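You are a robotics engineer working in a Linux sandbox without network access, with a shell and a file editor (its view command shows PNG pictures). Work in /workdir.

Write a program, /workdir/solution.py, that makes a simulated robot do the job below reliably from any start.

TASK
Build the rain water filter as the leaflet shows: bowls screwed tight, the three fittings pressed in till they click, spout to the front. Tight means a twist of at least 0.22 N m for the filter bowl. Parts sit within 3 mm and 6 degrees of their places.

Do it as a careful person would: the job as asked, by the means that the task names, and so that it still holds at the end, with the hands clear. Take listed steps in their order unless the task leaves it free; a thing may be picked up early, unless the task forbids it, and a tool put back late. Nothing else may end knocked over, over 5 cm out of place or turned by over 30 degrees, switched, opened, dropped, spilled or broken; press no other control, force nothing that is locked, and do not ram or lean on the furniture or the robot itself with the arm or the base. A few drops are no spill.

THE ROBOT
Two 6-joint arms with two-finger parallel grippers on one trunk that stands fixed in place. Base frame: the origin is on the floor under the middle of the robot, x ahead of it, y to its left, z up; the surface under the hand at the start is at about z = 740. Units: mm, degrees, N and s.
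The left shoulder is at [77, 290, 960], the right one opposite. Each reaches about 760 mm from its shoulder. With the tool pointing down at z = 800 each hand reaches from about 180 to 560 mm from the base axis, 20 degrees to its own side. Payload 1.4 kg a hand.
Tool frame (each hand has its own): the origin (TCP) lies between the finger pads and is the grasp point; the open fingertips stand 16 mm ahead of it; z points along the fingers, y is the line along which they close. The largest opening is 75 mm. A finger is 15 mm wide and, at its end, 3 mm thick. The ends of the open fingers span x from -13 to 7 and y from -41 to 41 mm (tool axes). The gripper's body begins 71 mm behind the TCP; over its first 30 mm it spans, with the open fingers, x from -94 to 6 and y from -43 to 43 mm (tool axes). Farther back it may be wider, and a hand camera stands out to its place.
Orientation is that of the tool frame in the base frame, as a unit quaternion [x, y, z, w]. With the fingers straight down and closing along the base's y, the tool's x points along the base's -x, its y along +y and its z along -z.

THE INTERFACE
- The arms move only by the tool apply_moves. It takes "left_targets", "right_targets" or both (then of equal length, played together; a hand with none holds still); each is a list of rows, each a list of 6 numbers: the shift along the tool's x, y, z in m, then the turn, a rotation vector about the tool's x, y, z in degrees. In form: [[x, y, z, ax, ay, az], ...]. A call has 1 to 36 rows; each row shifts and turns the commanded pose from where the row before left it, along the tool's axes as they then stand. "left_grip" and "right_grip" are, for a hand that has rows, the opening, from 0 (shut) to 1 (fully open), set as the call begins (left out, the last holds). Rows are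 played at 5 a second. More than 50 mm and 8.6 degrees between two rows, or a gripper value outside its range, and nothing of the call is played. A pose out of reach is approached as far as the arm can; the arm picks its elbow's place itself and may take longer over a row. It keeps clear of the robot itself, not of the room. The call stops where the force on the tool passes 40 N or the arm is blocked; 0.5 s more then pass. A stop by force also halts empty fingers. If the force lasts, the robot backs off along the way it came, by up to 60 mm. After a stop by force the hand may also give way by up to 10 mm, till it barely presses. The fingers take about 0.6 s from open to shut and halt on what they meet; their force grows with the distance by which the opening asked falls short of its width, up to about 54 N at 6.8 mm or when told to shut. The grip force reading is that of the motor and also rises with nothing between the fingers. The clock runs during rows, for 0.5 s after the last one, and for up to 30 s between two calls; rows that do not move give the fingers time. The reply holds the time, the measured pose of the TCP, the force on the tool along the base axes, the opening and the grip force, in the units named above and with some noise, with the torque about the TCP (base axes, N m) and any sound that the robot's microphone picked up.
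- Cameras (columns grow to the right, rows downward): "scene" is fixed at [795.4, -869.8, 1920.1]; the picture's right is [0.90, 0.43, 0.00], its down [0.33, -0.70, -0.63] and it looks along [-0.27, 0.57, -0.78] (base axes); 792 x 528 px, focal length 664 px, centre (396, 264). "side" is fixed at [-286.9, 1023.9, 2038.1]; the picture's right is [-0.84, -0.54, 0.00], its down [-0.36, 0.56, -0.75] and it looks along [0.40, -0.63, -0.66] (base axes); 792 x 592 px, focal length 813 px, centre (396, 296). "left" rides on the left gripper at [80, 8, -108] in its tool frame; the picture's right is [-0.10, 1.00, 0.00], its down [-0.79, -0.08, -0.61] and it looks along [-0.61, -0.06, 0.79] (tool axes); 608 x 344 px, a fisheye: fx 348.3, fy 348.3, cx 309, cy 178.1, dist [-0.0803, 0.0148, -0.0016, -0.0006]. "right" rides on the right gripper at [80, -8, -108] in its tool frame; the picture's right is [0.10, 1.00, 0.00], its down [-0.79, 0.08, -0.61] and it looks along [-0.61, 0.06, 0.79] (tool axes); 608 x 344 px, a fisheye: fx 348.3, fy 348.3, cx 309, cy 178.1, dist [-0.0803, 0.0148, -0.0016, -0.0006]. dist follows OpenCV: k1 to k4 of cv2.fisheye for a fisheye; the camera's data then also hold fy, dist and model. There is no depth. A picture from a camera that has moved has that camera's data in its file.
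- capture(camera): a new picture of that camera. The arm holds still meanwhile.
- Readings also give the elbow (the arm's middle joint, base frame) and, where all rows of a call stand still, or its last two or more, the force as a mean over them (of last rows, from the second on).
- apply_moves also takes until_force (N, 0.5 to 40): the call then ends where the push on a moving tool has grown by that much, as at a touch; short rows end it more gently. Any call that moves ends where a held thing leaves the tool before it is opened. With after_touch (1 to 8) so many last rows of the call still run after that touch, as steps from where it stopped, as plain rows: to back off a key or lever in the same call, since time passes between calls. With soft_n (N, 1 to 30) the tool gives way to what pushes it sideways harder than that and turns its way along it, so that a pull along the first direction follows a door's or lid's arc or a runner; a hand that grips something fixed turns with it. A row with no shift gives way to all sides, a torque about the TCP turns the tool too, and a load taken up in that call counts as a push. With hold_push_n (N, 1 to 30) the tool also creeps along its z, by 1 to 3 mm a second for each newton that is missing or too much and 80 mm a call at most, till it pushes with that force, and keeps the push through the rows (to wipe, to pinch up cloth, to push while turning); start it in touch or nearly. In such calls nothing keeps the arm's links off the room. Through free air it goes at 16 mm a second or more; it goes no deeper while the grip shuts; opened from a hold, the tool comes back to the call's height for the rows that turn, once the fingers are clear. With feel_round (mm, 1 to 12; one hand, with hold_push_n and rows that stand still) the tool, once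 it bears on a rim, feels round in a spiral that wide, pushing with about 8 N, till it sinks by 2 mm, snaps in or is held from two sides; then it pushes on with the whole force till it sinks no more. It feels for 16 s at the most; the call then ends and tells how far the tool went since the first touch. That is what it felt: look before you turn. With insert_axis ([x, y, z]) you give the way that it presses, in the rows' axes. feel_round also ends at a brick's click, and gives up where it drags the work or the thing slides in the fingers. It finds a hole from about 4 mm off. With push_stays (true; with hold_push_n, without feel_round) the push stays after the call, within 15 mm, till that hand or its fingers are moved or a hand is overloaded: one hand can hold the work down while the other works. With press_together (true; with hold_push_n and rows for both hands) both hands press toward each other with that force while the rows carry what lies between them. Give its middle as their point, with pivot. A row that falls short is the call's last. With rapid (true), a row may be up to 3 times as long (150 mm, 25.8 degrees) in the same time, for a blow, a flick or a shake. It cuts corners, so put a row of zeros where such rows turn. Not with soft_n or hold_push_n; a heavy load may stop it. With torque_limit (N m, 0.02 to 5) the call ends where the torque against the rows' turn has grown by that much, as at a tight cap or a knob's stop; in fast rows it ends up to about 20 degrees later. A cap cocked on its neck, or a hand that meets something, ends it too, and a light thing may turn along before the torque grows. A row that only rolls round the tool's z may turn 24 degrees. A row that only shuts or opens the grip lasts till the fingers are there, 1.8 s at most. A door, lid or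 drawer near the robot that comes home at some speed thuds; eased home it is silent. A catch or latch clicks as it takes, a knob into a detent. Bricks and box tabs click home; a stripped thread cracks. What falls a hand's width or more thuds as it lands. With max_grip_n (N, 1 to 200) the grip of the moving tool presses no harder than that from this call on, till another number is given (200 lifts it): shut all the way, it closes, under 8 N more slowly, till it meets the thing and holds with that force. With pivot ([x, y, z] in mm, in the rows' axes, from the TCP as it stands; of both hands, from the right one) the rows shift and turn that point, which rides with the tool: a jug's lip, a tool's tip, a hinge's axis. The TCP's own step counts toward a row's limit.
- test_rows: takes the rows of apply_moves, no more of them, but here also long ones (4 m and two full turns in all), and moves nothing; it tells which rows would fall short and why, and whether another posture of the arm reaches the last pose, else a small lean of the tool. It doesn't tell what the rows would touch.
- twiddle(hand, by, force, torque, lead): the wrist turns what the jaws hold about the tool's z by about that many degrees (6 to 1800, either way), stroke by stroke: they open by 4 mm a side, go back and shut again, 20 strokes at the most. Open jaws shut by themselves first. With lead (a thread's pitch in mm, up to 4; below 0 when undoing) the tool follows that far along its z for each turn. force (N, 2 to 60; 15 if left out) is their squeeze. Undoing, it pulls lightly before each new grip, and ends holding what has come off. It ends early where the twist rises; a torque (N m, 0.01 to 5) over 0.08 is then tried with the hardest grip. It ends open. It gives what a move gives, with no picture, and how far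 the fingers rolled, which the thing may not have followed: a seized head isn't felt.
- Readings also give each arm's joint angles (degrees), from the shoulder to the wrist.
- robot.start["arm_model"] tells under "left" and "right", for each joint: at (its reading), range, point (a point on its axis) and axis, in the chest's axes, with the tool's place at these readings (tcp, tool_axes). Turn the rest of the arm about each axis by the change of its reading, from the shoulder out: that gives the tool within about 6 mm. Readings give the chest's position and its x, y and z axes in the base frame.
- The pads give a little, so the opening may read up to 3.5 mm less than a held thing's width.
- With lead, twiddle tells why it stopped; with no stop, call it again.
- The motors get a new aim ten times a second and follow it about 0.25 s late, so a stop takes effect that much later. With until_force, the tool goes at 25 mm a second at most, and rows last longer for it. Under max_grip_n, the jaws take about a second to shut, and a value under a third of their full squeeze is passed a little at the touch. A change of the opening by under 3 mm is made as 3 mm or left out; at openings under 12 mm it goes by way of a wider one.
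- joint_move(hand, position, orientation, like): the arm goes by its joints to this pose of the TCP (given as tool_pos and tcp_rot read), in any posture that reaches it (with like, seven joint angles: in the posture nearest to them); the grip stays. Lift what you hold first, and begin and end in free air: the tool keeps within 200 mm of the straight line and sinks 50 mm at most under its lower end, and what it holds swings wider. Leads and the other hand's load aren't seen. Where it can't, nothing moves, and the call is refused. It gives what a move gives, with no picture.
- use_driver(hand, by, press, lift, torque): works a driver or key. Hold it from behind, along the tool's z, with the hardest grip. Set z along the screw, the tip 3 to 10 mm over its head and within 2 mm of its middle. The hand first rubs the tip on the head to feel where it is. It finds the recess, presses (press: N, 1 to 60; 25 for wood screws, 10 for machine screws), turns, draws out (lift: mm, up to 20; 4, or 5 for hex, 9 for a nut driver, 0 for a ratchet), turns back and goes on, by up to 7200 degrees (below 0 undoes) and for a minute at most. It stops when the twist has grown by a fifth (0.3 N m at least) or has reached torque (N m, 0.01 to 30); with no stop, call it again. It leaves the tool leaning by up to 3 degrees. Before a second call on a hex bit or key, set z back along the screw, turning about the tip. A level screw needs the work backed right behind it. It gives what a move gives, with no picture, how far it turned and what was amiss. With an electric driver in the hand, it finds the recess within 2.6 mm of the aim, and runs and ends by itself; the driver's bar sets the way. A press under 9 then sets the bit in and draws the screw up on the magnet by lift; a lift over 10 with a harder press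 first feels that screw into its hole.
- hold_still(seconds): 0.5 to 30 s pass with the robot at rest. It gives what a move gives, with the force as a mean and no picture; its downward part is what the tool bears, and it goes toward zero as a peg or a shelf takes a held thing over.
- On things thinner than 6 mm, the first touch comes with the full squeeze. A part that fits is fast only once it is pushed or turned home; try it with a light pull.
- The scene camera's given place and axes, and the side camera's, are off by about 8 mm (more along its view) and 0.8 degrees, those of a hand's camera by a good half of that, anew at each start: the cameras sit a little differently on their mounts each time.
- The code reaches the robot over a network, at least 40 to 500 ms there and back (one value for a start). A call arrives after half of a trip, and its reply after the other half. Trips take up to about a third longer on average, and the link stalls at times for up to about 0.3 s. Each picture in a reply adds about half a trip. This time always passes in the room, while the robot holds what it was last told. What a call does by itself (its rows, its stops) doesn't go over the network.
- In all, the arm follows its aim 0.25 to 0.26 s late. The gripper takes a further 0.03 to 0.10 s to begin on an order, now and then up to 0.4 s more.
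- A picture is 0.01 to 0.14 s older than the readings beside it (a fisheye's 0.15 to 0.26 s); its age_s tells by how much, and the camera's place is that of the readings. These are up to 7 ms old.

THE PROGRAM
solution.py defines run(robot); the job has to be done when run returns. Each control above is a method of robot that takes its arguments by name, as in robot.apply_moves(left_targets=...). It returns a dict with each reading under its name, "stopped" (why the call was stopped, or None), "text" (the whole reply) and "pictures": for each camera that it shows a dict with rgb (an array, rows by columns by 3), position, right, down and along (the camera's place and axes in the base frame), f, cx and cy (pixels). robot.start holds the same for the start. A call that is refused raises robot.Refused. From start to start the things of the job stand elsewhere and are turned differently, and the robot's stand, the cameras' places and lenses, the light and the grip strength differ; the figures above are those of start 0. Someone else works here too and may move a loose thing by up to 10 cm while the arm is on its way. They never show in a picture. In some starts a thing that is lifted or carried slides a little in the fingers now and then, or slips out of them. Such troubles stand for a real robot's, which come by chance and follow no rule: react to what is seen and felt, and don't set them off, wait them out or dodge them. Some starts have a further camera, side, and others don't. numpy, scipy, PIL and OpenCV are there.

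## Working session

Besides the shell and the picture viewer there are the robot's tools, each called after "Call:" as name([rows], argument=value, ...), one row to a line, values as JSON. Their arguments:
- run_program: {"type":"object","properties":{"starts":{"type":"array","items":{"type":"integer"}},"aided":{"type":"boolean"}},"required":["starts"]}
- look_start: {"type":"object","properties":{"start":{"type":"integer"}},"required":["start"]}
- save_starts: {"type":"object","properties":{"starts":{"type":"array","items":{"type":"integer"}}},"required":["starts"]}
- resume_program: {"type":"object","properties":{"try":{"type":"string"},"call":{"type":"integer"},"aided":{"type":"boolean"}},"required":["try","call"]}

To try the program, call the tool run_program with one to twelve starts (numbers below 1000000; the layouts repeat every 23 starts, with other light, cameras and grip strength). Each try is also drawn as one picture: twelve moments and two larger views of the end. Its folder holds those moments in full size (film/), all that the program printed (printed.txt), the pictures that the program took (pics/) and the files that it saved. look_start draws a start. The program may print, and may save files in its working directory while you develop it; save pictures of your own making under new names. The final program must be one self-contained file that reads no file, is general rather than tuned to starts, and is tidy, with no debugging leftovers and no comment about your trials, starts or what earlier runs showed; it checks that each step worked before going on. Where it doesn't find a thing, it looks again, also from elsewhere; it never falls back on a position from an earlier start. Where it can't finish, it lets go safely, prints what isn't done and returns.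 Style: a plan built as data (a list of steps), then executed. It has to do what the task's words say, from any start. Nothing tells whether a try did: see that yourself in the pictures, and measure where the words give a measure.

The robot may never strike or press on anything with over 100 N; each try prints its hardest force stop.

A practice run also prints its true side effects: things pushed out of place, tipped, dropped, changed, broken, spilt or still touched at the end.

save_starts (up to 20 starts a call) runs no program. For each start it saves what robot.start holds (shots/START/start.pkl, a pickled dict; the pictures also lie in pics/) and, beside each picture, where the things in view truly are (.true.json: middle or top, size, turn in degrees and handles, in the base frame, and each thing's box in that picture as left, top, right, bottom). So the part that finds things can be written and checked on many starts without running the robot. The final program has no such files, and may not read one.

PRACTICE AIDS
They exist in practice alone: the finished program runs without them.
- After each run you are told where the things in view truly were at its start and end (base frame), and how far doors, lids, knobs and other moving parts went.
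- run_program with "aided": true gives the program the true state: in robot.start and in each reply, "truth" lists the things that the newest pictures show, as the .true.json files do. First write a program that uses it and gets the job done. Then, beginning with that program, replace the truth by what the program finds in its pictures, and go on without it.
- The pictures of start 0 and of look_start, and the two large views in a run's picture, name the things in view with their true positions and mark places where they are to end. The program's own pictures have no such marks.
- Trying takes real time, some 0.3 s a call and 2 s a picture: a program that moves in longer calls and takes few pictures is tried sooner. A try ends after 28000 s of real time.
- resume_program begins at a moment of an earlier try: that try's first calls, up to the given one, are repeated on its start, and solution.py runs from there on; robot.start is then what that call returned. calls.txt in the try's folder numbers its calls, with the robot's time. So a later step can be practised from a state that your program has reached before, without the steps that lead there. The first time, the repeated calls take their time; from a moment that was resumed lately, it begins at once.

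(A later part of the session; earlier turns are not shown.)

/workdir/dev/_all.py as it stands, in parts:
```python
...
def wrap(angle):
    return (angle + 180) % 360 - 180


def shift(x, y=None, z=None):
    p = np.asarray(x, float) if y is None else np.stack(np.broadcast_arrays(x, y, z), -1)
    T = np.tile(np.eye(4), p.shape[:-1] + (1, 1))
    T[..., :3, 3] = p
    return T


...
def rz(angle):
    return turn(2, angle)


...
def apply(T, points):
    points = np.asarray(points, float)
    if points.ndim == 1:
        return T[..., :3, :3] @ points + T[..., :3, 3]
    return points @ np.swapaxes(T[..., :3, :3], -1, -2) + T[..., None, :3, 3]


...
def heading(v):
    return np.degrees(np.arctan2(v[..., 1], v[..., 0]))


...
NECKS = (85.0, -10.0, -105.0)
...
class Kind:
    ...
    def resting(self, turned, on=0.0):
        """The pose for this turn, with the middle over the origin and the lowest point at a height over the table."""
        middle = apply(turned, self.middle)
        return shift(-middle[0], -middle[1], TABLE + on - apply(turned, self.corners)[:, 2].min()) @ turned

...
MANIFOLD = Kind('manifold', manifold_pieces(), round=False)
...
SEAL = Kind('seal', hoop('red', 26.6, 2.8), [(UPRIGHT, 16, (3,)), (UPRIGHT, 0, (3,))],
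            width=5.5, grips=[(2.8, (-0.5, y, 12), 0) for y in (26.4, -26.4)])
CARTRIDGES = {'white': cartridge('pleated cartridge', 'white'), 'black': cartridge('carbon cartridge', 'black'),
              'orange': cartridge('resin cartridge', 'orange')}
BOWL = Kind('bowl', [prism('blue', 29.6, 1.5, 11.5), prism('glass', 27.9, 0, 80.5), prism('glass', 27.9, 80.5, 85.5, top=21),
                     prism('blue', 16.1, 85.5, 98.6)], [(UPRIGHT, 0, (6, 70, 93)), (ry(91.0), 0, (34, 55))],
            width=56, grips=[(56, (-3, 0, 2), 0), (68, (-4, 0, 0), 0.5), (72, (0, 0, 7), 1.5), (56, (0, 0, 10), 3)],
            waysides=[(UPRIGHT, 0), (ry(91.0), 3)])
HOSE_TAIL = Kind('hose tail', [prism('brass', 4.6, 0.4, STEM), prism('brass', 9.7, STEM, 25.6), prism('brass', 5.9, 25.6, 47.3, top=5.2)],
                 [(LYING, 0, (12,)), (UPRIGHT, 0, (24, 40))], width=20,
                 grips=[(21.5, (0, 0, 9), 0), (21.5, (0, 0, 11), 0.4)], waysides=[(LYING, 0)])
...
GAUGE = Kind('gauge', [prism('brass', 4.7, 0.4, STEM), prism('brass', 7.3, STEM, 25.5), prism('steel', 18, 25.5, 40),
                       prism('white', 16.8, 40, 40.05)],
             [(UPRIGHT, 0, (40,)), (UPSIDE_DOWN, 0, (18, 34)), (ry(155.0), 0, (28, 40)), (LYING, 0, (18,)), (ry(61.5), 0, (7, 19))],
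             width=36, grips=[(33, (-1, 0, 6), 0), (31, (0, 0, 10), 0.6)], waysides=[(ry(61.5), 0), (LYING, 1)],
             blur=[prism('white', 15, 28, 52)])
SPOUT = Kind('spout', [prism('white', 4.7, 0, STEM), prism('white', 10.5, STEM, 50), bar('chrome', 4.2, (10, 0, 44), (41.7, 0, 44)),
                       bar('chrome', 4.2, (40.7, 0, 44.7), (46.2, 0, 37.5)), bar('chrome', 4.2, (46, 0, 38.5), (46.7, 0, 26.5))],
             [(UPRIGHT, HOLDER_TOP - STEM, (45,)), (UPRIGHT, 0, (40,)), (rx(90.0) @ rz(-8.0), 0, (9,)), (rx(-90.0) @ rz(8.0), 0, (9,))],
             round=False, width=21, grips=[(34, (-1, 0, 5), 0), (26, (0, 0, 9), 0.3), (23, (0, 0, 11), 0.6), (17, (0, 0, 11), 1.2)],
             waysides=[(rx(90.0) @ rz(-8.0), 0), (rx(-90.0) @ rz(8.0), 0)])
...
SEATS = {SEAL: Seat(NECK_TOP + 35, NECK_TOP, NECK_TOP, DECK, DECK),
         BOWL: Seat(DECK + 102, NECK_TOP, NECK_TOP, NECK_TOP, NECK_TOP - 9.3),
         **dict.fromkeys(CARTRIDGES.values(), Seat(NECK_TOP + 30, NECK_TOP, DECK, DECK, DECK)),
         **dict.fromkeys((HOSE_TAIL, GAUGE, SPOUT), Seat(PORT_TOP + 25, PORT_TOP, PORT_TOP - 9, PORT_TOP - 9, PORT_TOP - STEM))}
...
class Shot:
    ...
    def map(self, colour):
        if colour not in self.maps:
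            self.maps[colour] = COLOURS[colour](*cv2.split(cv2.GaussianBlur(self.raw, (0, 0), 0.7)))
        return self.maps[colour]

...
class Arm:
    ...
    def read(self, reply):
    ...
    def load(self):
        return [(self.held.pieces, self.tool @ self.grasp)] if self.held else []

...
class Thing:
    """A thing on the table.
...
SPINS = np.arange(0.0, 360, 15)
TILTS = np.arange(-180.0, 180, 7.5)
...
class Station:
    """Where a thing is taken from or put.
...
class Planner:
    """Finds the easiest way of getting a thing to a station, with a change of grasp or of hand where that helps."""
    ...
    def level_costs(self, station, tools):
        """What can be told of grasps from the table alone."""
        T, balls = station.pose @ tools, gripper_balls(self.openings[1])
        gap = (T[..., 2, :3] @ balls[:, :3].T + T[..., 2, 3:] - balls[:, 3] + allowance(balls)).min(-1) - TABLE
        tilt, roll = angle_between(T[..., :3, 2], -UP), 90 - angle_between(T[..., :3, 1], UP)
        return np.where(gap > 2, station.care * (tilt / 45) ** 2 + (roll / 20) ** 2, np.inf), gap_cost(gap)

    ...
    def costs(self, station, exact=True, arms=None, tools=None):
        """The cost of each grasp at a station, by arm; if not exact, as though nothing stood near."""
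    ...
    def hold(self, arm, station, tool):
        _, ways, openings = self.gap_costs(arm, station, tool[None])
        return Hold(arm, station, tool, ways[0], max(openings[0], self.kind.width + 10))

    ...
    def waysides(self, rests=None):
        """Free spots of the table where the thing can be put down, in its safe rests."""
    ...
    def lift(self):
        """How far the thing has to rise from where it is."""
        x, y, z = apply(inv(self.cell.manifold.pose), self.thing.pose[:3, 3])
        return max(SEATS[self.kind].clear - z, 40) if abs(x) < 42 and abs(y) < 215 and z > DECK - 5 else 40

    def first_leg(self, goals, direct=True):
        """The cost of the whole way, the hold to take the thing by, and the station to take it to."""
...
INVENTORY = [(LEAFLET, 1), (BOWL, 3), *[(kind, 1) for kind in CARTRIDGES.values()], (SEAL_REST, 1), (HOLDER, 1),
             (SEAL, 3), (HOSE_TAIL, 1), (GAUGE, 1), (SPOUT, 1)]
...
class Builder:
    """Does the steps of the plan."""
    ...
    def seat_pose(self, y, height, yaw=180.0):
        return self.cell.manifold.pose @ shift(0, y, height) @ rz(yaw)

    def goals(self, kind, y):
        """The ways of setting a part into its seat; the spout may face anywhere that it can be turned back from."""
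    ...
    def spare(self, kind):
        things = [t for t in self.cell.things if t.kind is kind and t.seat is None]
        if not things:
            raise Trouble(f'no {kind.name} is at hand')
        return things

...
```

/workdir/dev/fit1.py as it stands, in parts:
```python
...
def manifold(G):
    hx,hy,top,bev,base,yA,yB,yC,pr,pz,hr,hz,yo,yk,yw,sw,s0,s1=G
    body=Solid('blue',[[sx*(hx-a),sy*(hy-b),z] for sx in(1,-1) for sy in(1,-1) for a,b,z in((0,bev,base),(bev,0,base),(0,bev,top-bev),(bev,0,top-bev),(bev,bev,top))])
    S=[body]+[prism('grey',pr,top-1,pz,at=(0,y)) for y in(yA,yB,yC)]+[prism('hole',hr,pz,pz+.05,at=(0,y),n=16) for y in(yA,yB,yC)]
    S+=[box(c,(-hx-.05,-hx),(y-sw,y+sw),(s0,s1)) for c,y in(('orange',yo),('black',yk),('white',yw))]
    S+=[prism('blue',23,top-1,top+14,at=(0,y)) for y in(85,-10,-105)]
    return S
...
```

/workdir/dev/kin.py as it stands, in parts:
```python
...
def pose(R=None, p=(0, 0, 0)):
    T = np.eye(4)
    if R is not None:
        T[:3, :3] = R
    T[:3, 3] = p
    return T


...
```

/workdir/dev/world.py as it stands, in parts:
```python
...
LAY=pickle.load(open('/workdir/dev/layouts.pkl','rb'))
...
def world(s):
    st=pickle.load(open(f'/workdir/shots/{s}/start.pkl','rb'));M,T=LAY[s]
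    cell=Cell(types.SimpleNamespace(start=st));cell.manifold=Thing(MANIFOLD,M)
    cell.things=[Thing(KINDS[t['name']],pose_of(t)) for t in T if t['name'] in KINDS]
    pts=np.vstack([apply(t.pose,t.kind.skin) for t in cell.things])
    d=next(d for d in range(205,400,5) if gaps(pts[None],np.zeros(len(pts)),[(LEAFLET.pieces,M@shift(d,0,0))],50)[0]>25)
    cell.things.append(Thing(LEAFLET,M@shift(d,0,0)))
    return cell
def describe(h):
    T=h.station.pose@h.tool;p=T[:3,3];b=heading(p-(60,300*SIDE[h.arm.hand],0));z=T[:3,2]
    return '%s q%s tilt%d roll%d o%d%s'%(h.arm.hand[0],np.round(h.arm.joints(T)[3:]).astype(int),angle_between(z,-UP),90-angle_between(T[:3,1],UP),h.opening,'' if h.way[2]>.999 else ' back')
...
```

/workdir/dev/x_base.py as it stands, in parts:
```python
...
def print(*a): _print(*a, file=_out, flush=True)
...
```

```bash
cd /workdir; sed -n '/^ 6[6-9][0-9] /,$p' runs/039_start67/out.txt | cut -c1-200 | tail -75
```

```text
 660 1684 == place gauge 150.0 cpu65
 660 1684  take gauge r q[-42,37,128,-27,45,-38] tilt60 roll0 o58
 665 1704   aim at[446,-501,760] tilt0 | true-est[0.8,2.6,0.3] tilt0 42/76
 671 1717   gripped 34.5 miss [0.4,1.0,0.1] 
 672 1720 STOP stopped in row 9 (right hand): the held thing left the tool; the commanded pose is now the measured one
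Trouble: the right arm was stopped: stopped in row 9 (right hand): the held thing left the tool; the commanded pose is now the measured one.
 672 1720  recover
 678 1732 == place gauge 150.0 cpu68
 678 1732  SEEK gauge at[439,-504,760] tilt0 | true-est[7.9,6.4,-0.2] tilt0 42/76
 694 1792   found at[462,-485,751] tilt62 | true-est[-16.9,-8.5,1.5] tilt61 0/85
 694 1792  take gauge r q[-22,64,58,64,93,-17] tilt6 roll0 o58
Trouble: the gauge is not where it was.
 699 1813  recover
 701 1817 == place gauge 150.0 cpu77
 701 1817  SEEK gauge at[462,-485,751] tilt62 | true-est[-16.9,-8.5,1.5] tilt61 25/83
 715 1865   found at[444,-495,754] tilt62 | true-est[1.3,1.1,-1.3] tilt61 24/82
 715 1865  take gauge r q[-32,66,56,69,84,35] tilt13 roll0 o58
 720 1885   aim at[443,-494,754] tilt62 | true-est[2.0,-0.4,-1.4] tilt61 49/88
 729 1905   gripped 34.8 miss [0.1,-0.3,0.6] 
 732 1916   inhand [-0.9] [-0.2,-0.2,0.3] 16/42 18/43 o34.8 at[398,-507,794] tilt63 | true-est[0.9,1.5,-0.4] tilt62 bias None
 732 1916   lower r q[-21,45,98,40,105,-81] tilt13 roll0 o58 to [403.9,-494.6,744.0]
 737 1927    down [-1.3,0.5,-0.3] F [-0.7,1.7,4.6]
 742 1935   confirm at[393,-510,754] tilt62 | true-est[2.7,1.9,-0.8] tilt61 27/39
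 742 1935  take gauge r q[-37,41,99,39,98,85] tilt6 roll0 o58
 747 1951   aim at[395,-509,755] tilt62 | true-est[0.8,1.1,-1.8] tilt61 69/84
 750 1958   gripped 34.5 miss [-0.1,-1.3,-0.8] 
 754 1971   inhand [-1.7] [0.1,-0.1,0.7] 61/90 64/90 o34.5 at[587,69,830] tilt2 | true-est[0.3,0.1,-0.8] tilt1 bias [0.2,-0.2,0.8]
 754 1971   lower r q[46,69,55,6,144,36] tilt67 roll0 o48 to [590.0,60.0,776.9]
 765 1994    push 3 [-0.7,150.1,36.0] F [-2.4,-4.6,3.9]
 765 1994    down [-1.0,0.3,-1.8] F [-2.4,-4.6,3.9]
 770 2003   confirm at[590,60,797] tilt0 | true-est[0.0,0.3,-2.3] tilt0 17/41
 770 2003 == press gauge 150.0 cpu90
 773 2018   aim at[590,60,797] tilt0 | true-est[0.0,-0.0,-2.3] tilt0 17/41
 793 2055    settle [[4.9,6.7,-6.0],[7.1,1.0,2.3],[5.5,-1.7,5.4],[2.6,-0.3,3.1],[4.2,-0.7,3.7],[3.5,-1.6,5.2]] F [1.0,0.8,3.2]
 794 2058   gripped 34.5 miss [2.0,-3.0,2.8] l q[20,58,60,31,65,-35] tilt37 roll0 o58
 795 2060    push 6 [1.6,147.2,39.2] F [-5.2,1.7,7.8]
 796 2062    push 12 [1.3,147.7,39.2] F [-8.2,3.2,7.5]
 797 2065 heard: snap
 797 2065    push 17 [1.1,147.1,38.0] F [-2.9,2.2,8.1]
 801 2074 == place spout -178.0 cpu90
 801 2074  take spout r q[5,43,98,54,106,-39] tilt22 roll-1 o43
 807 2096   aim at[380,-335,775] tilt1 yaw135 | true-est[1.7,2.1,0.9] tilt0 yaw136 157/206
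 815 2112    settle [[-0.3,1.3,-2.5],[0.1,-0.4,2.5],[-0.5,1.9,-1.9]] F [-0.3,-1.0,2.9]
 816 2114   gripped 19.8 miss [-0.8,2.2,-2.3] 
 820 2128   inhand [-1.2] [-4.2,-0.2,19.3] 10/60 8/56 o19.8 at[583,-285,816] tilt1 yaw-17 | true-est[-1.2,-8.9,13.9] tilt22 yaw-16 bias None
 822 2132   inhand [0.0] [0.0,0.0,0.0] 15/78 2/99 o19.8 at[584,-288,836] tilt0 yaw-15 | true-est[-0.7,-9.3,14.2] tilt23 yaw-13 bias None
 822 2132   lower r q[-8,66,44,69,67,95] tilt23 roll0 o43 to [590.0,-268.0,776.9]
 828 2146    push 3 [-3.0,-180.4,23.7] F [-9.6,1.4,2.3]
 828 2146    down [-3.0,-2.4,-13.2] F [-9.6,1.4,2.3]
 835 2162  SEEK spout at[585,-288,802] tilt0 yaw-14 | true-est[-5.8,-109.5,-53.9] tilt90 yaw-107 45/183
 845 2193   found at[580,-399,751] tilt90 yaw162 | true-est[-0.9,2.0,-2.7] tilt90 yaw-107 132/254
 845 2193   confirm at[580,-399,751] tilt90 yaw162 | true-est[-0.9,2.0,-2.7] tilt90 yaw-107 132/254
Trouble: there is no grasp for the spout.
 845 2193  recover
 847 2204 == place spout -178.0 cpu105
Trouble: there is no grasp for the spout.
 847 2204  recover
 849 2214 == place spout -178.0 cpu111
Trouble: there is no grasp for the spout.
 849 2214  recover
 851 2223 == place spout -178.0 cpu117
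Trouble: there is no grasp for the spout.
 851 2223  recover
 853 2233 == place spout -178.0 cpu123
Trouble: there is no grasp for the spout.
 853 2233  recover
 855 2242 == place spout -178.0 cpu129
Trouble: there is no grasp for the spout.
 855 2242  recover
Not done: the spout pressed in.
 858 2259 END pics 100 cpu136
```

```bash
cd /workdir; export OMP_NUM_THREADS=1 OPENBLAS_NUM_THREADS=1; ls runs/039_start67/look_8*; python3 dev/show.py 039_start67 full 60 807 820 822 835
```

```text
runs/039_start67/look_804.pkl
runs/039_start67/look_807.pkl
runs/039_start67/look_82.pkl
runs/039_start67/look_820.pkl
runs/039_start67/look_822.pkl
runs/039_start67/look_833.pkl
runs/039_start67/look_835.pkl
runs/039_start67/look_837.pkl
runs/039_start67/look_839.pkl
runs/039_start67/look_841.pkl
runs/039_start67/look_843.pkl
runs/039_start67/look_845.pkl
```

View /workdir/v/a.png

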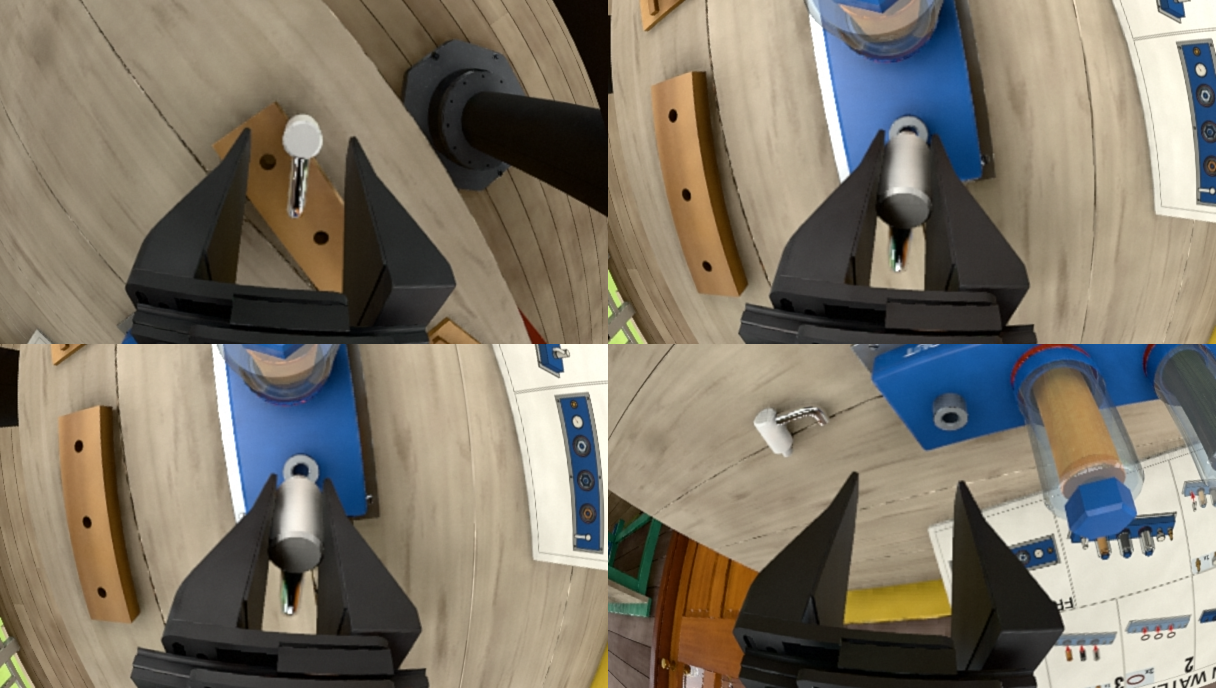

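```bash
cd /workdir; cat dev/t20.py; cat dev/show.py; ls runs/039_start67/state_8*
```

```text
exec(open('/workdir/dev/world.py').read())
only=os.environ.get('ONLY')
for s in map(int,sys.argv[1:]):
    cell=world(s);b=Builder.__new__(Builder);b.cell=cell;out=[]
    steps=[(SEAL,y) for y in NECKS]+list(zip(CARTRIDGES.values(),NECKS))[::-1]+[(BOWL,y) for y in NECKS]+[(HOSE_TAIL,197),(GAUGE,150),(SPOUT,-178)]
    for kind,y in steps:
        goals=b.goals(kind,y);T=[t for t in cell.things if t.kind is kind and t.seat is None];t=T[0]
        if not only or kind.name in only:
            c,h,to,t=min([(*Planner(cell,t).first_leg(goals),t) for t in T],key=lambda l:l[0])
            if h is None:out.append('FAIL %s'%kind.name)
            elif c>9 or only:out.append('%s %.1f %s%s'%(kind.name[:5],c,describe(h),'' if to in goals else ' ->way') +(' goal%d'%wrap(heading(to.pose[:3,0])-180) if kind is SPOUT and to in goals else ''))
            if kind is SPOUT and h and to in goals:
                t.pose=to.pose;t.seat=y;w=b.astray(t)
                try:hh,tn=Planner(cell,t).turning_hold(to.pose,w);out.append('turn %d/%d %s'%(tn,w,describe(hh)))
                except Trouble:out.append('NOTURN')
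        t.pose=b.seat_pose(y,SEATS[kind].home);t.seat=y
    print(s,'; '.join(out),flush=True)
"""show.py run kindname half_mm calls... : crops with overlay"""
exec(open('/workdir/dev/lib.py').read())
ALL={k.name:k for k,_ in INVENTORY}
def load_look(run,n):
    d=pickle.load(open(f'/workdir/runs/{run}/look_{n}.pkl','rb'))
    F=sorted(glob.glob(f'/workdir/runs/{run}/pics/*.png'),key=lambda f:int(f.split('/')[-1].split('_')[0]));L=looks(run);f=[F[L.index(n)-len(L)]]
    pic=json.load(open(f[0][:-3]+'json'));pic['rgb']=np.array(Image.open(f[0]).convert('RGB'))
    s=Shot(pic,d['pose'],[]);s.hide(gripper_pieces(d['opening']),inv(d['mount']));s.rgb=pic['rgb'];s.d=d
    s.things=[(ALL[k],P) for k,P in d['things']]
    if d['held']:s.things.append((ALL[d['held'][0]],d['pose']@inv(d['mount'])@d['held'][1]))
    return s
def looks(run):return sorted(int(f.split('_')[-1][:-4]) for f in glob.glob(f'/workdir/runs/{run}/look_*.pkl'))
if __name__=='__main__':
    run,name,half=sys.argv[1:4];ims=[];L=looks(run)
    for n in sys.argv[4:]:
        n=max(k for k in L if k<=int(n));s=load_look(run,n)
        if name=='full':ims.append(s.rgb);continue
        if name[0]=='@':p=apply(s.d['M'],eval(name[1:]))
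        else:
            c=[(k,P) for k,P in s.things if k.name.startswith(name)];k,P=c[-1] if s.d['held'] else min(c,key=lambda t:norm(t[1][:3,3]-apply(s.pose,(0,0,170))));p=apply(P,k.middle)
        im=crop(s,p,float(half),300,[(k.pieces,P) for k,P in s.things if norm(apply(P,k.middle)-p)<60]);cv2.putText(im,str(n),(3,14),0,.5,(255,255,0));ims.append(im)
    tile(ims,min(len(ims),2 if name=='full' else 4))
runs/039_start67/state_801.pkl
runs/039_start67/state_847.pkl
runs/039_start67/state_849.pkl
runs/039_start67/state_851.pkl
runs/039_start67/state_853.pkl
runs/039_start67/state_855.pkl
```

```bash
cd /workdir; export OMP_NUM_THREADS=1 OPENBLAS_NUM_THREADS=1; cat dev/world.py dev/lib.py | head -70
cat > dev/st.py <<'E'
exec(open('/workdir/dev/world.py').read())
ALL={k.name:k for k,_ in INVENTORY}
def from_state(run,n):
    st=pickle.load(open(f'/workdir/runs/{run}/state_{n}.pkl','rb'))
    c=world(0);c.manifold=Thing(MANIFOLD,st['M']);c.things=[Thing(ALL[n],*x) for n,*x in st['things']]
    for h,d in st['arms'].items():
        a=c.arms[h];k=a.calibration;k.values,k.spread,k.sightings,k.finger_sightings=d.pop('cal');a.__dict__.update(d)
    b=Builder.__new__(Builder);b.cell=c;return b
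E
cat > /tmp/a.py <<'E'
exec(open('/workdir/dev/st.py').read())
b=from_state('039_start67',847);t=b.spare(SPOUT)[0];print(t.pose,t.middle,apply(t.pose,SPOUT.corners)[:,2].min())
P=Planner(b.cell,t);s=Station(t.pose,lift=P.lift(),present=True)
print('first',P.costs(s).min(),P.costs(s,False).min(), np.isfinite(P.level_costs(s,P.tools)[0]+P.drawbacks).sum())
G=b.goals(SPOUT,-178);print([round(P.costs(g).min(),1) for g in G])
print(P.first_leg(G))
E
python3 /tmp/a.py
```

```text
exec(open('/workdir/dev/lib.py').read())
import time,types
LAY=pickle.load(open('/workdir/dev/layouts.pkl','rb'))
KINDS={'rubber seal':SEAL,'filter bowl':BOWL,'pressure gauge':GAUGE,'outlet spout':SPOUT,'hose tail':HOSE_TAIL,'seal rest':SEAL_REST,'fittings holder':HOLDER,**{k.name:k for k in CARTRIDGES.values()}}
def pose_of(t):
    k=KINDS[t['name']];yaw,tilt=t['yaw'],t['tilt'];c=np.array(t['centre'])
    if k in(SEAL_REST,HOLDER):R=rz(yaw+90.)
    elif k is SPOUT:R=rz(yaw-90.) if tilt<45 else rz(yaw*1.)@rx(90.)@rz(-8.)
    elif k is GAUGE and tilt==155:R=rz(-158.)@ry(155.)
    else:R=rz(yaw*1.)@ry(float(tilt))
    P=k.resting(R,16 if k is SEAL else 10 if k is SPOUT and tilt<6 and c[2]>770 else 0);return shift(c[0],c[1],0)@P
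def world(s):
    st=pickle.load(open(f'/workdir/shots/{s}/start.pkl','rb'));M,T=LAY[s]
    cell=Cell(types.SimpleNamespace(start=st));cell.manifold=Thing(MANIFOLD,M)
    cell.things=[Thing(KINDS[t['name']],pose_of(t)) for t in T if t['name'] in KINDS]
    pts=np.vstack([apply(t.pose,t.kind.skin) for t in cell.things])
    d=next(d for d in range(205,400,5) if gaps(pts[None],np.zeros(len(pts)),[(LEAFLET.pieces,M@shift(d,0,0))],50)[0]>25)
    cell.things.append(Thing(LEAFLET,M@shift(d,0,0)))
    return cell
def describe(h):
    T=h.station.pose@h.tool;p=T[:3,3];b=heading(p-(60,300*SIDE[h.arm.hand],0));z=T[:3,2]
    return '%s q%s tilt%d roll%d o%d%s'%(h.arm.hand[0],np.round(h.arm.joints(T)[3:]).astype(int),angle_between(z,-UP),90-angle_between(T[:3,1],UP),h.opening,'' if h.way[2]>.999 else ' back')
ALL={k.name:k for k,_ in INVENTORY}
def from_state(run,n):
    st=pickle.load(open(f'/workdir/runs/{run}/state_{n}.pkl','rb'));c=Cell(types.SimpleNamespace(start=pickle.load(open('/workdir/shots/0/start.pkl','rb'))))
    c.manifold=Thing(MANIFOLD,st['M']);c.things=[Thing(ALL[n],*x[:3]) for n,*x in st['things']]
    for h,d in st['arms'].items():
        a=c.arms[h];k=a.calibration;k.values,k.spread,k.sightings,k.finger_sightings=d.pop('cal');a.__dict__.update(d)
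    return c
import glob,sys,pickle,os
_n=os.environ.get('UPTO','z')
exec(compile(''.join(open(f).read() for f in sorted(glob.glob('/workdir/src/*.py')) if os.path.basename(f)[0]<=_n),'/workdir/dev/_all.py','exec'))
open('/workdir/dev/_all.py','w').write(''.join(open(f).read() for f in sorted(glob.glob('/workdir/src/*.py'))))
from PIL import Image
np.set_printoptions(precision=2,suppress=True,linewidth=190)
def tile(ims,cols,out='/workdir/v/a.png'):
    ims=list(ims)+[0*ims[0]]*(-len(ims)%cols)
    Image.fromarray(np.vstack([np.hstack(ims[i:i+cols]) for i in range(0,len(ims),cols)])).save(out)
def dots(im,uv,scale,col=(255,255,0)):
    for u,v in (uv+.5)*scale-.5: cv2.circle(im,(int(round(u)),int(round(v))),0 if scale<2 else 1,col,-1)
import json
def true_manifold(M): return shift(490+50*round((M[0,3]-490)/50),10+50*round((M[1,3]-10)/50),740)
def load_shots(run):
    """shots with poses in the true base frame"""
    M,truth,S=pickle.load(open(f'/workdir/runs/{run}/shots.pkl','rb'));Mt=true_manifold(M);out=[];tints={h:[] for h in SIDE}
    for d in S:
        s=Shot(d['pic'],Mt@inv(M)@d['pose'],tints[d['hand']]);s.hide(gripper_pieces(d['opening']),inv(d['mount']));s.rgb=d['pic']['rgb'];s.truth=d['truth'];s.sighted=d['sighted'];s.hand=d['hand'];out.append(s)
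    return Mt,truth,out
def crop(s,p,half_mm,size=300,things=(),gamma=1):
    """upright virtual pinhole crop about a point"""
    eye=s.pose[:3,3];V=frame(eye,p-eye,np.cross(p-eye,UP));k=half_mm/norm(p-eye)
    a=(np.arange(size)+.5-size/2)/(size/2)*k;u,v=np.meshgrid(a,a)
    im=cv2.remap(s.rgb,*[np.ascontiguousarray(x,'f4') for x in np.moveaxis(s.pixels(apply(V,np.dstack([u,v,1+0*u]))),-1,0)],cv2.INTER_CUBIC)
    if gamma!=1: im=(255*(im/255.)**gamma).astype('u1')
    for pieces,T in things:
        P=s.lens.borders(pieces,inv(s.pose)@T,spacing=2.5)[0] if isinstance(pieces,list) else pieces
        X=apply(inv(V)@T,P)
        for x,y in X[:,:2]/X[:,2:]/k*size/2+size/2-.5: cv2.circle(im,(int(round(x)),int(round(y))),0,(255,0,255),-1)
    return im
def nearest(S,p,n=2):
    ok=[s for s in S if s.sees(p+np.array([[0,0,0],[14,0,0],[-14,0,0],[0,14,0],[0,-14,0]]),12).all()]
    return sorted(ok,key=lambda s:norm(s.pose[:3,3]-p))[:n]
RUNS=['010_start0','010_start6','010_start10','011_start7','011_start8','011_start11','011_start16','011_start20','011_start22']
def all_truth(T,S):
    out=list(T)
    for s in S:
        for t in s.truth or []:
            old=[o for o in out if o['name']==t['name'] and norm(np.array(o['centre'])-t['centre'])<5]
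            if not old:out.append(t)
    return out
[[   0.3    -0.01   -0.95  592.62]
 [   0.95   -0.02    0.3  -440.85]
 [  -0.02   -1.     -0.    751.08]
 [   0.      0.      0.      1.  ]] [ 574.87 -414.05  750.71] 740.5192750120553
first 1.2282779471970362 1.1879359575154451 181
[np.float64(1.7), np.float64(1.7), np.float64(1.5), np.float64(1.3), np.float64(1.3), np.float64(1.1), np.float64(1.9), np.float64(2.3), np.float64(1.7), np.float64(1.9), np.float64(1.2), np.float64(1.1), np.float64(1.1), np.float64(1.1), np.float64(1.2)]
(inf, None, None)
```

```bash
cd /workdir; export OMP_NUM_THREADS=1 OPENBLAS_NUM_THREADS=1; cat >> /tmp/a.py <<'E'
def show(c,name):
    c=c.reshape(2,4,len(TILTS),len(SPINS))
    for a in range(2):
      out={}
      for g,ti,sp in zip(*np.nonzero(np.isfinite(c[a]))):out.setdefault((int(g),float(SPINS[sp])),[]).append(float(TILTS[ti]))
      print(name,'lr'[a],{k:(min(v),max(v)) for k,v in sorted(out.items()) if 45<k[1]<135 or 225<k[1]<315})
show(P.costs(s),'start')
show(np.min([P.costs(g) for g in G],0),'goal')
show(np.min([P.costs(g,False) for g in G],0),'goal inexact')
W=P.waysides();print(len(W))
show(np.min([P.costs(g,False) for g in W],0),'ways')
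print([round(wrap(heading(g.pose[:3,0])-180)) for g in G])
E
python3 /tmp/a.py | tail -10
```

```text
start l {}
start r {(1, 255.0): (-75.0, -45.0), (1, 270.0): (-75.0, -52.5), (1, 285.0): (-75.0, -67.5), (2, 255.0): (-75.0, -45.0), (2, 270.0): (-75.0, -45.0), (2, 285.0): (-75.0, -52.5), (3, 255.0): (-75.0, -45.0), (3, 270.0): (-75.0, -45.0), (3, 285.0): (-67.5, -45.0)}
goal l {}
goal r {(1, 60.0): (-67.5, -67.5), (1, 75.0): (-67.5, -67.5), (1, 90.0): (-67.5, -52.5), (1, 105.0): (-67.5, -45.0), (1, 120.0): (-67.5, -30.0), (2, 60.0): (-67.5, -60.0), (2, 75.0): (-67.5, -52.5), (2, 90.0): (-67.5, -45.0), (2, 105.0): (-67.5, -37.5), (2, 120.0): (-67.5, -22.5), (2, 300.0): (67.5, 67.5), (3, 60.0): (-60.0, -52.5), (3, 75.0): (-60.0, -45.0), (3, 90.0): (-60.0, -37.5), (3, 105.0): (-60.0, -30.0), (3, 120.0): (-60.0, -22.5), (3, 285.0): (67.5, 67.5), (3, 300.0): (67.5, 67.5)}
goal inexact l {}
goal inexact r {(1, 60.0): (-67.5, -67.5), (1, 75.0): (-67.5, -67.5), (1, 90.0): (-67.5, -52.5), (1, 105.0): (-67.5, -45.0), (1, 120.0): (-67.5, -30.0), (1, 240.0): (-67.5, -30.0), (1, 255.0): (-67.5, -45.0), (1, 270.0): (-67.5, -52.5), (1, 285.0): (-67.5, -67.5), (1, 300.0): (-67.5, -67.5), (2, 60.0): (-67.5, 67.5), (2, 75.0): (-67.5, -52.5), (2, 90.0): (-67.5, -45.0), (2, 105.0): (-67.5, -37.5), (2, 120.0): (-67.5, -22.5), (2, 240.0): (-67.5, -22.5), (2, 255.0): (-67.5, -37.5), (2, 270.0): (-67.5, -45.0), (2, 285.0): (-67.5, -52.5), (2, 300.0): (-67.5, 67.5), (3, 60.0): (-60.0, 67.5), (3, 75.0): (-60.0, 67.5), (3, 90.0): (-60.0, -37.5), (3, 105.0): (-60.0, -30.0), (3, 120.0): (-60.0, -22.5), (3, 240.0): (-60.0, -22.5), (3, 255.0): (-60.0, -30.0), (3, 270.0): (-60.0, -37.5), (3, 285.0): (-60.0, 67.5), (3, 300.0): (-60.0, 67.5)}
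408
ways l {(1, 60.0): (90.0, 90.0), (1, 75.0): (-90.0, 135.0), (1, 90.0): (-127.5, 135.0), (1, 105.0): (-127.5, -45.0), (1, 120.0): (-90.0, -90.0), (1, 240.0): (-90.0, -90.0), (1, 255.0): (-127.5, -45.0), (1, 270.0): (-127.5, 135.0), (1, 285.0): (-90.0, 135.0), (1, 300.0): (90.0, 90.0), (2, 60.0): (67.5, 120.0), (2, 75.0): (-120.0, 142.5), (2, 90.0): (-127.5, 142.5), (2, 105.0): (-127.5, 112.5), (2, 120.0): (-120.0, -60.0), (2, 240.0): (-120.0, -60.0), (2, 255.0): (-127.5, 112.5), (2, 270.0): (-127.5, 142.5), (2, 285.0): (-120.0, 142.5), (2, 300.0): (67.5, 120.0), (3, 60.0): (67.5, 120.0), (3, 75.0): (-120.0, 142.5), (3, 90.0): (-127.5, 142.5), (3, 105.0): (-127.5, 112.5), (3, 120.0): (-120.0, -60.0), (3, 240.0): (-120.0, -60.0), (3, 255.0): (-127.5, 112.5), (3, 270.0): (-127.5, 142.5), (3, 285.0): (-120.0, 142.5), (3, 300.0): (67.5, 120.0)}
ways r {(1, 60.0): (90.0, 90.0), (1, 75.0): (-90.0, 135.0), (1, 90.0): (-127.5, 135.0), (1, 105.0): (-127.5, -45.0), (1, 120.0): (-90.0, -90.0), (1, 240.0): (-90.0, -90.0), (1, 255.0): (-127.5, -45.0), (1, 270.0): (-127.5, 135.0), (1, 285.0): (-90.0, 135.0), (1, 300.0): (90.0, 90.0), (2, 60.0): (67.5, 120.0), (2, 75.0): (-120.0, 142.5), (2, 90.0): (-127.5, 142.5), (2, 105.0): (-127.5, 112.5), (2, 120.0): (-120.0, -60.0), (2, 240.0): (-120.0, -60.0), (2, 255.0): (-127.5, 112.5), (2, 270.0): (-127.5, 142.5), (2, 285.0): (-120.0, 142.5), (2, 300.0): (67.5, 120.0), (3, 60.0): (67.5, 120.0), (3, 75.0): (-120.0, 142.5), (3, 90.0): (-127.5, 142.5), (3, 105.0): (-127.5, 112.5), (3, 120.0): (-120.0, -60.0), (3, 240.0): (-120.0, -60.0), (3, 255.0): (-127.5, 112.5), (3, 270.0): (-127.5, 142.5), (3, 285.0): (-120.0, 142.5), (3, 300.0): (67.5, 120.0)}
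[0, 15, 30, 45, 60, 75, -15, -30, -45, -60, -75, -90, -105, -120, -135]
```

```bash
cd /workdir; export OMP_NUM_THREADS=1 OPENBLAS_NUM_THREADS=1; cat > /tmp/a.py <<'E'
exec(open('/workdir/dev/world.py').read())
for s,(M,T) in sorted(LAY.items()):
    t=[t for t in T if t['name']=='outlet spout'][0];print(s,M[:2,3],t['centre'],t['tilt'],t['yaw'])
E
python3 /tmp/a.py; grep -n "spout" runs/039_start57/out.txt | cut -c1-220; python3 dev/show.py 039_start57 spout 50 $(grep -A1 "take spout" runs/039_start57/out.txt | grep aim | head -1 | awk '{print $1-3, $1}')
```

```text
0 [ 490. -140.] [302.0, -389.0, 775.0] 4 -9.0
1 [ 540. -140.] [387.0, -412.0, 775.0] 4 -25.0
2 [490. -90.] [262.0, -349.0, 748.0] 90 57.0
3 [ 540. -140.] [330.0, -402.0, 748.0] 90 -58.0
4 [ 540. -140.] [368.0, -398.0, 775.0] 4 -28.0
5 [490.  10.] [245.0, -225.0, 748.0] 90 51.0
6 [540. -90.] [343.0, -327.0, 775.0] 4 -31.0
7 [490. -90.] [377.0, -307.0, 748.0] 90 82.0
8 [540. -40.] [393.0, -408.0, 748.0] 90 163.0
9 [540. -40.] [377.0, -227.0, 748.0] 90 -21.0
10 [ 540. -190.] [314.0, -452.0, 748.0] 90 70.0
11 [590. -90.] [356.0, -307.0, 764.0] 9 59.0
12 [490. -90.] [397.0, -310.0, 748.0] 90 97.0
13 [490. -90.] [310.0, -301.0, 775.0] 4 -28.0
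14 [540. -40.] [387.0, -347.0, 775.0] 4 -26.0
15 [540. -90.] [447.0, -297.0, 748.0] 90 33.0
16 [490.  10.] [294.0, -229.0, 748.0] 90 -105.0
17 [540. -40.] [443.0, -269.0, 748.0] 90 129.0
18 [540.  10.] [312.0, -216.0, 748.0] 90 80.0
19 [ 490. -140.] [244.0, -435.0, 748.0] 90 -108.0
20 [490.  10.] [267.0, -244.0, 748.0] 90 -71.0
21 [590. -90.] [382.0, -333.0, 776.0] 0 136.0
22 [590.  10.] [354.0, -236.0, 775.0] 4 -33.0
2:    [('leafl', '[13.5,0.1,-6.4]'), ('bowl', '[0.3,0.7,-1.3]'), ('bowl', '[-0.1,1.0,0.5]'), ('bowl', '[0.8,0.9,0.9]'), ('pleat', '[-0.8,1.2,0.1]'), ('carbo', '[0.2,-0.1,0.1]'), ('resin', '[-0.7,-0.1,-0.7]'), ('seal ', '
5:  46  112 == clear spout -178.0 cpu30
155: 744 1720 == place spout -178.0 cpu68
156: 744 1720  take spout r q[-10,49,95,61,78,20] tilt28 roll5 o43
164: 778 1799 == press spout -178.0 cpu72
166: 778 1799  take spout r q[0,60,52,57,68,-63] tilt25 roll-1 o43
174:Trouble: the spout has not clicked home.
176: 805 1857 == place spout -178.0 cpu76
177: 805 1857 == press spout -178.0 cpu76
```

View /workdir/v/a.png

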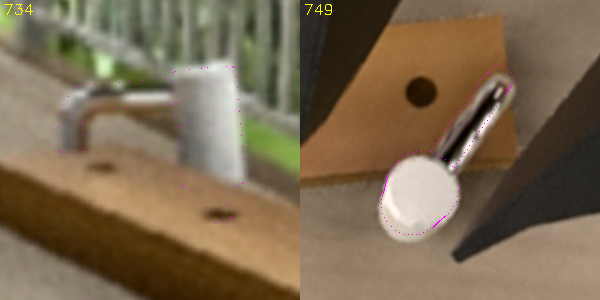

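```bash
cd /workdir; export OMP_NUM_THREADS=1 OPENBLAS_NUM_THREADS=1; cat > dev/t47.py <<'E'
exec(open('/workdir/dev/world.py').read())
for s in map(int,sys.argv[1:]):
    cell=world(s);b=Builder.__new__(Builder);b.cell=cell;out=[]
    for kind,y in [(SEAL,y) for y in NECKS]+list(zip(CARTRIDGES.values(),NECKS))[::-1]+[(BOWL,y) for y in NECKS]+[(HOSE_TAIL,197),(GAUGE,150)]:
        t=[t for t in cell.things if t.kind is kind and t.seat is None][0];t.pose=b.seat_pose(y,SEATS[kind].home);t.seat=y
    t=b.spare(SPOUT)[0];G=b.goals(SPOUT,-178);M=cell.manifold.pose
    for turned,_ in SPOUT.waysides[:2]:
        t.pose=shift(M[0,3]-10,M[1,3]-310,0)@rz(30.)@SPOUT.resting(turned)
        t0=time.process_time();c,h,to=Planner(cell,t).first_leg(G)
        out.append('%.1f %s (%.0fs)'%(c,'' if h is None else describe(h)+(' goal' if to in G else ' way z%.0f'%to.pose[2,3])+' '+describe(Planner(cell,t).hold(h.arm,to,h.tool)),time.process_time()-t0))
    print(s,M[:2,3],' | '.join(out),flush=True)
E
(python3 dev/t47.py 0 1 2 5 6 & python3 dev/t47.py 8 10 11 18 21 22; wait)
```

```text
8 [540. -40.] 13.4 r q[60 59 33] tilt31 roll21 o33 goal r q[ 23  24 -72] tilt67 roll0 o43 back (4s) | inf  (5s)
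0 [ 490. -140.] 13.9 r q[71 61 18] tilt31 roll21 o33 goal r q[ 11  24 -70] tilt67 roll0 o43 back (3s) | 23.6 r q[44 84 33] tilt7 roll6 o43 way z751 r q[25 89 83] tilt7 roll6 o43 (5s)
10 [ 540. -190.] 16.3 r q[47 88 32] tilt10 roll6 o43 way z751 r q[ 55  83 -96] tilt10 roll6 o43 (4s) | 27.1 r q[ 64 122  38] tilt31 roll-22 o33 goal r q[35 23 90] tilt67 roll0 o43 back (5s)
1 [ 540. -140.] 15.9 r q[54 84 36] tilt7 roll6 o43 way z751 r q[24 91 96] tilt7 roll6 o43 (5s) | 27.5 r q[ 64 122  44] tilt31 roll-22 o33 goal r q[ 12  23 105] tilt67 roll0 o43 back (6s)
11 [590. -90.] 16.3 r q[49 90 45] tilt10 roll6 o43 way z751 r q[ 56  83 -95] tilt10 roll6 o43 (5s) | inf  (4s)
2 [490. -90.] 11.4 r q[71 72 31] tilt23 roll6 o43 goal r q[ 38  23 -92] tilt67 roll0 o43 back (3s) | 27.2 r q[ 52 122  50] tilt31 roll-22 o33 goal r q[-11  24 114] tilt67 roll0 o43 back (6s)
18 [540.  10.] 11.1 r q[70 69 44] tilt23 roll6 o43 goal r q[ 56  23 -95] tilt67 roll0 o43 back (4s) | inf  (5s)
5 [490.  10.] 10.8 r q[57 69 43] tilt23 roll6 o43 goal r q[ 46  23 -95] tilt67 roll0 o43 back (1s) | inf  (4s)
21 [590. -90.] 16.3 r q[49 90 45] tilt10 roll6 o43 way z751 r q[ 56  83 -95] tilt10 roll6 o43 (5s) | inf  (4s)
6 [540. -90.] 13.9 r q[72 60 27] tilt31 roll21 o33 goal r q[ 43  23 -87] tilt67 roll0 o43 back (3s) | inf  (6s)
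22 [590.  10.] 16.7 r q[54 86 54] tilt7 roll6 o43 way z751 r q[ 54  90 -94] tilt7 roll6 o43 (4s) | inf  (4s)
```

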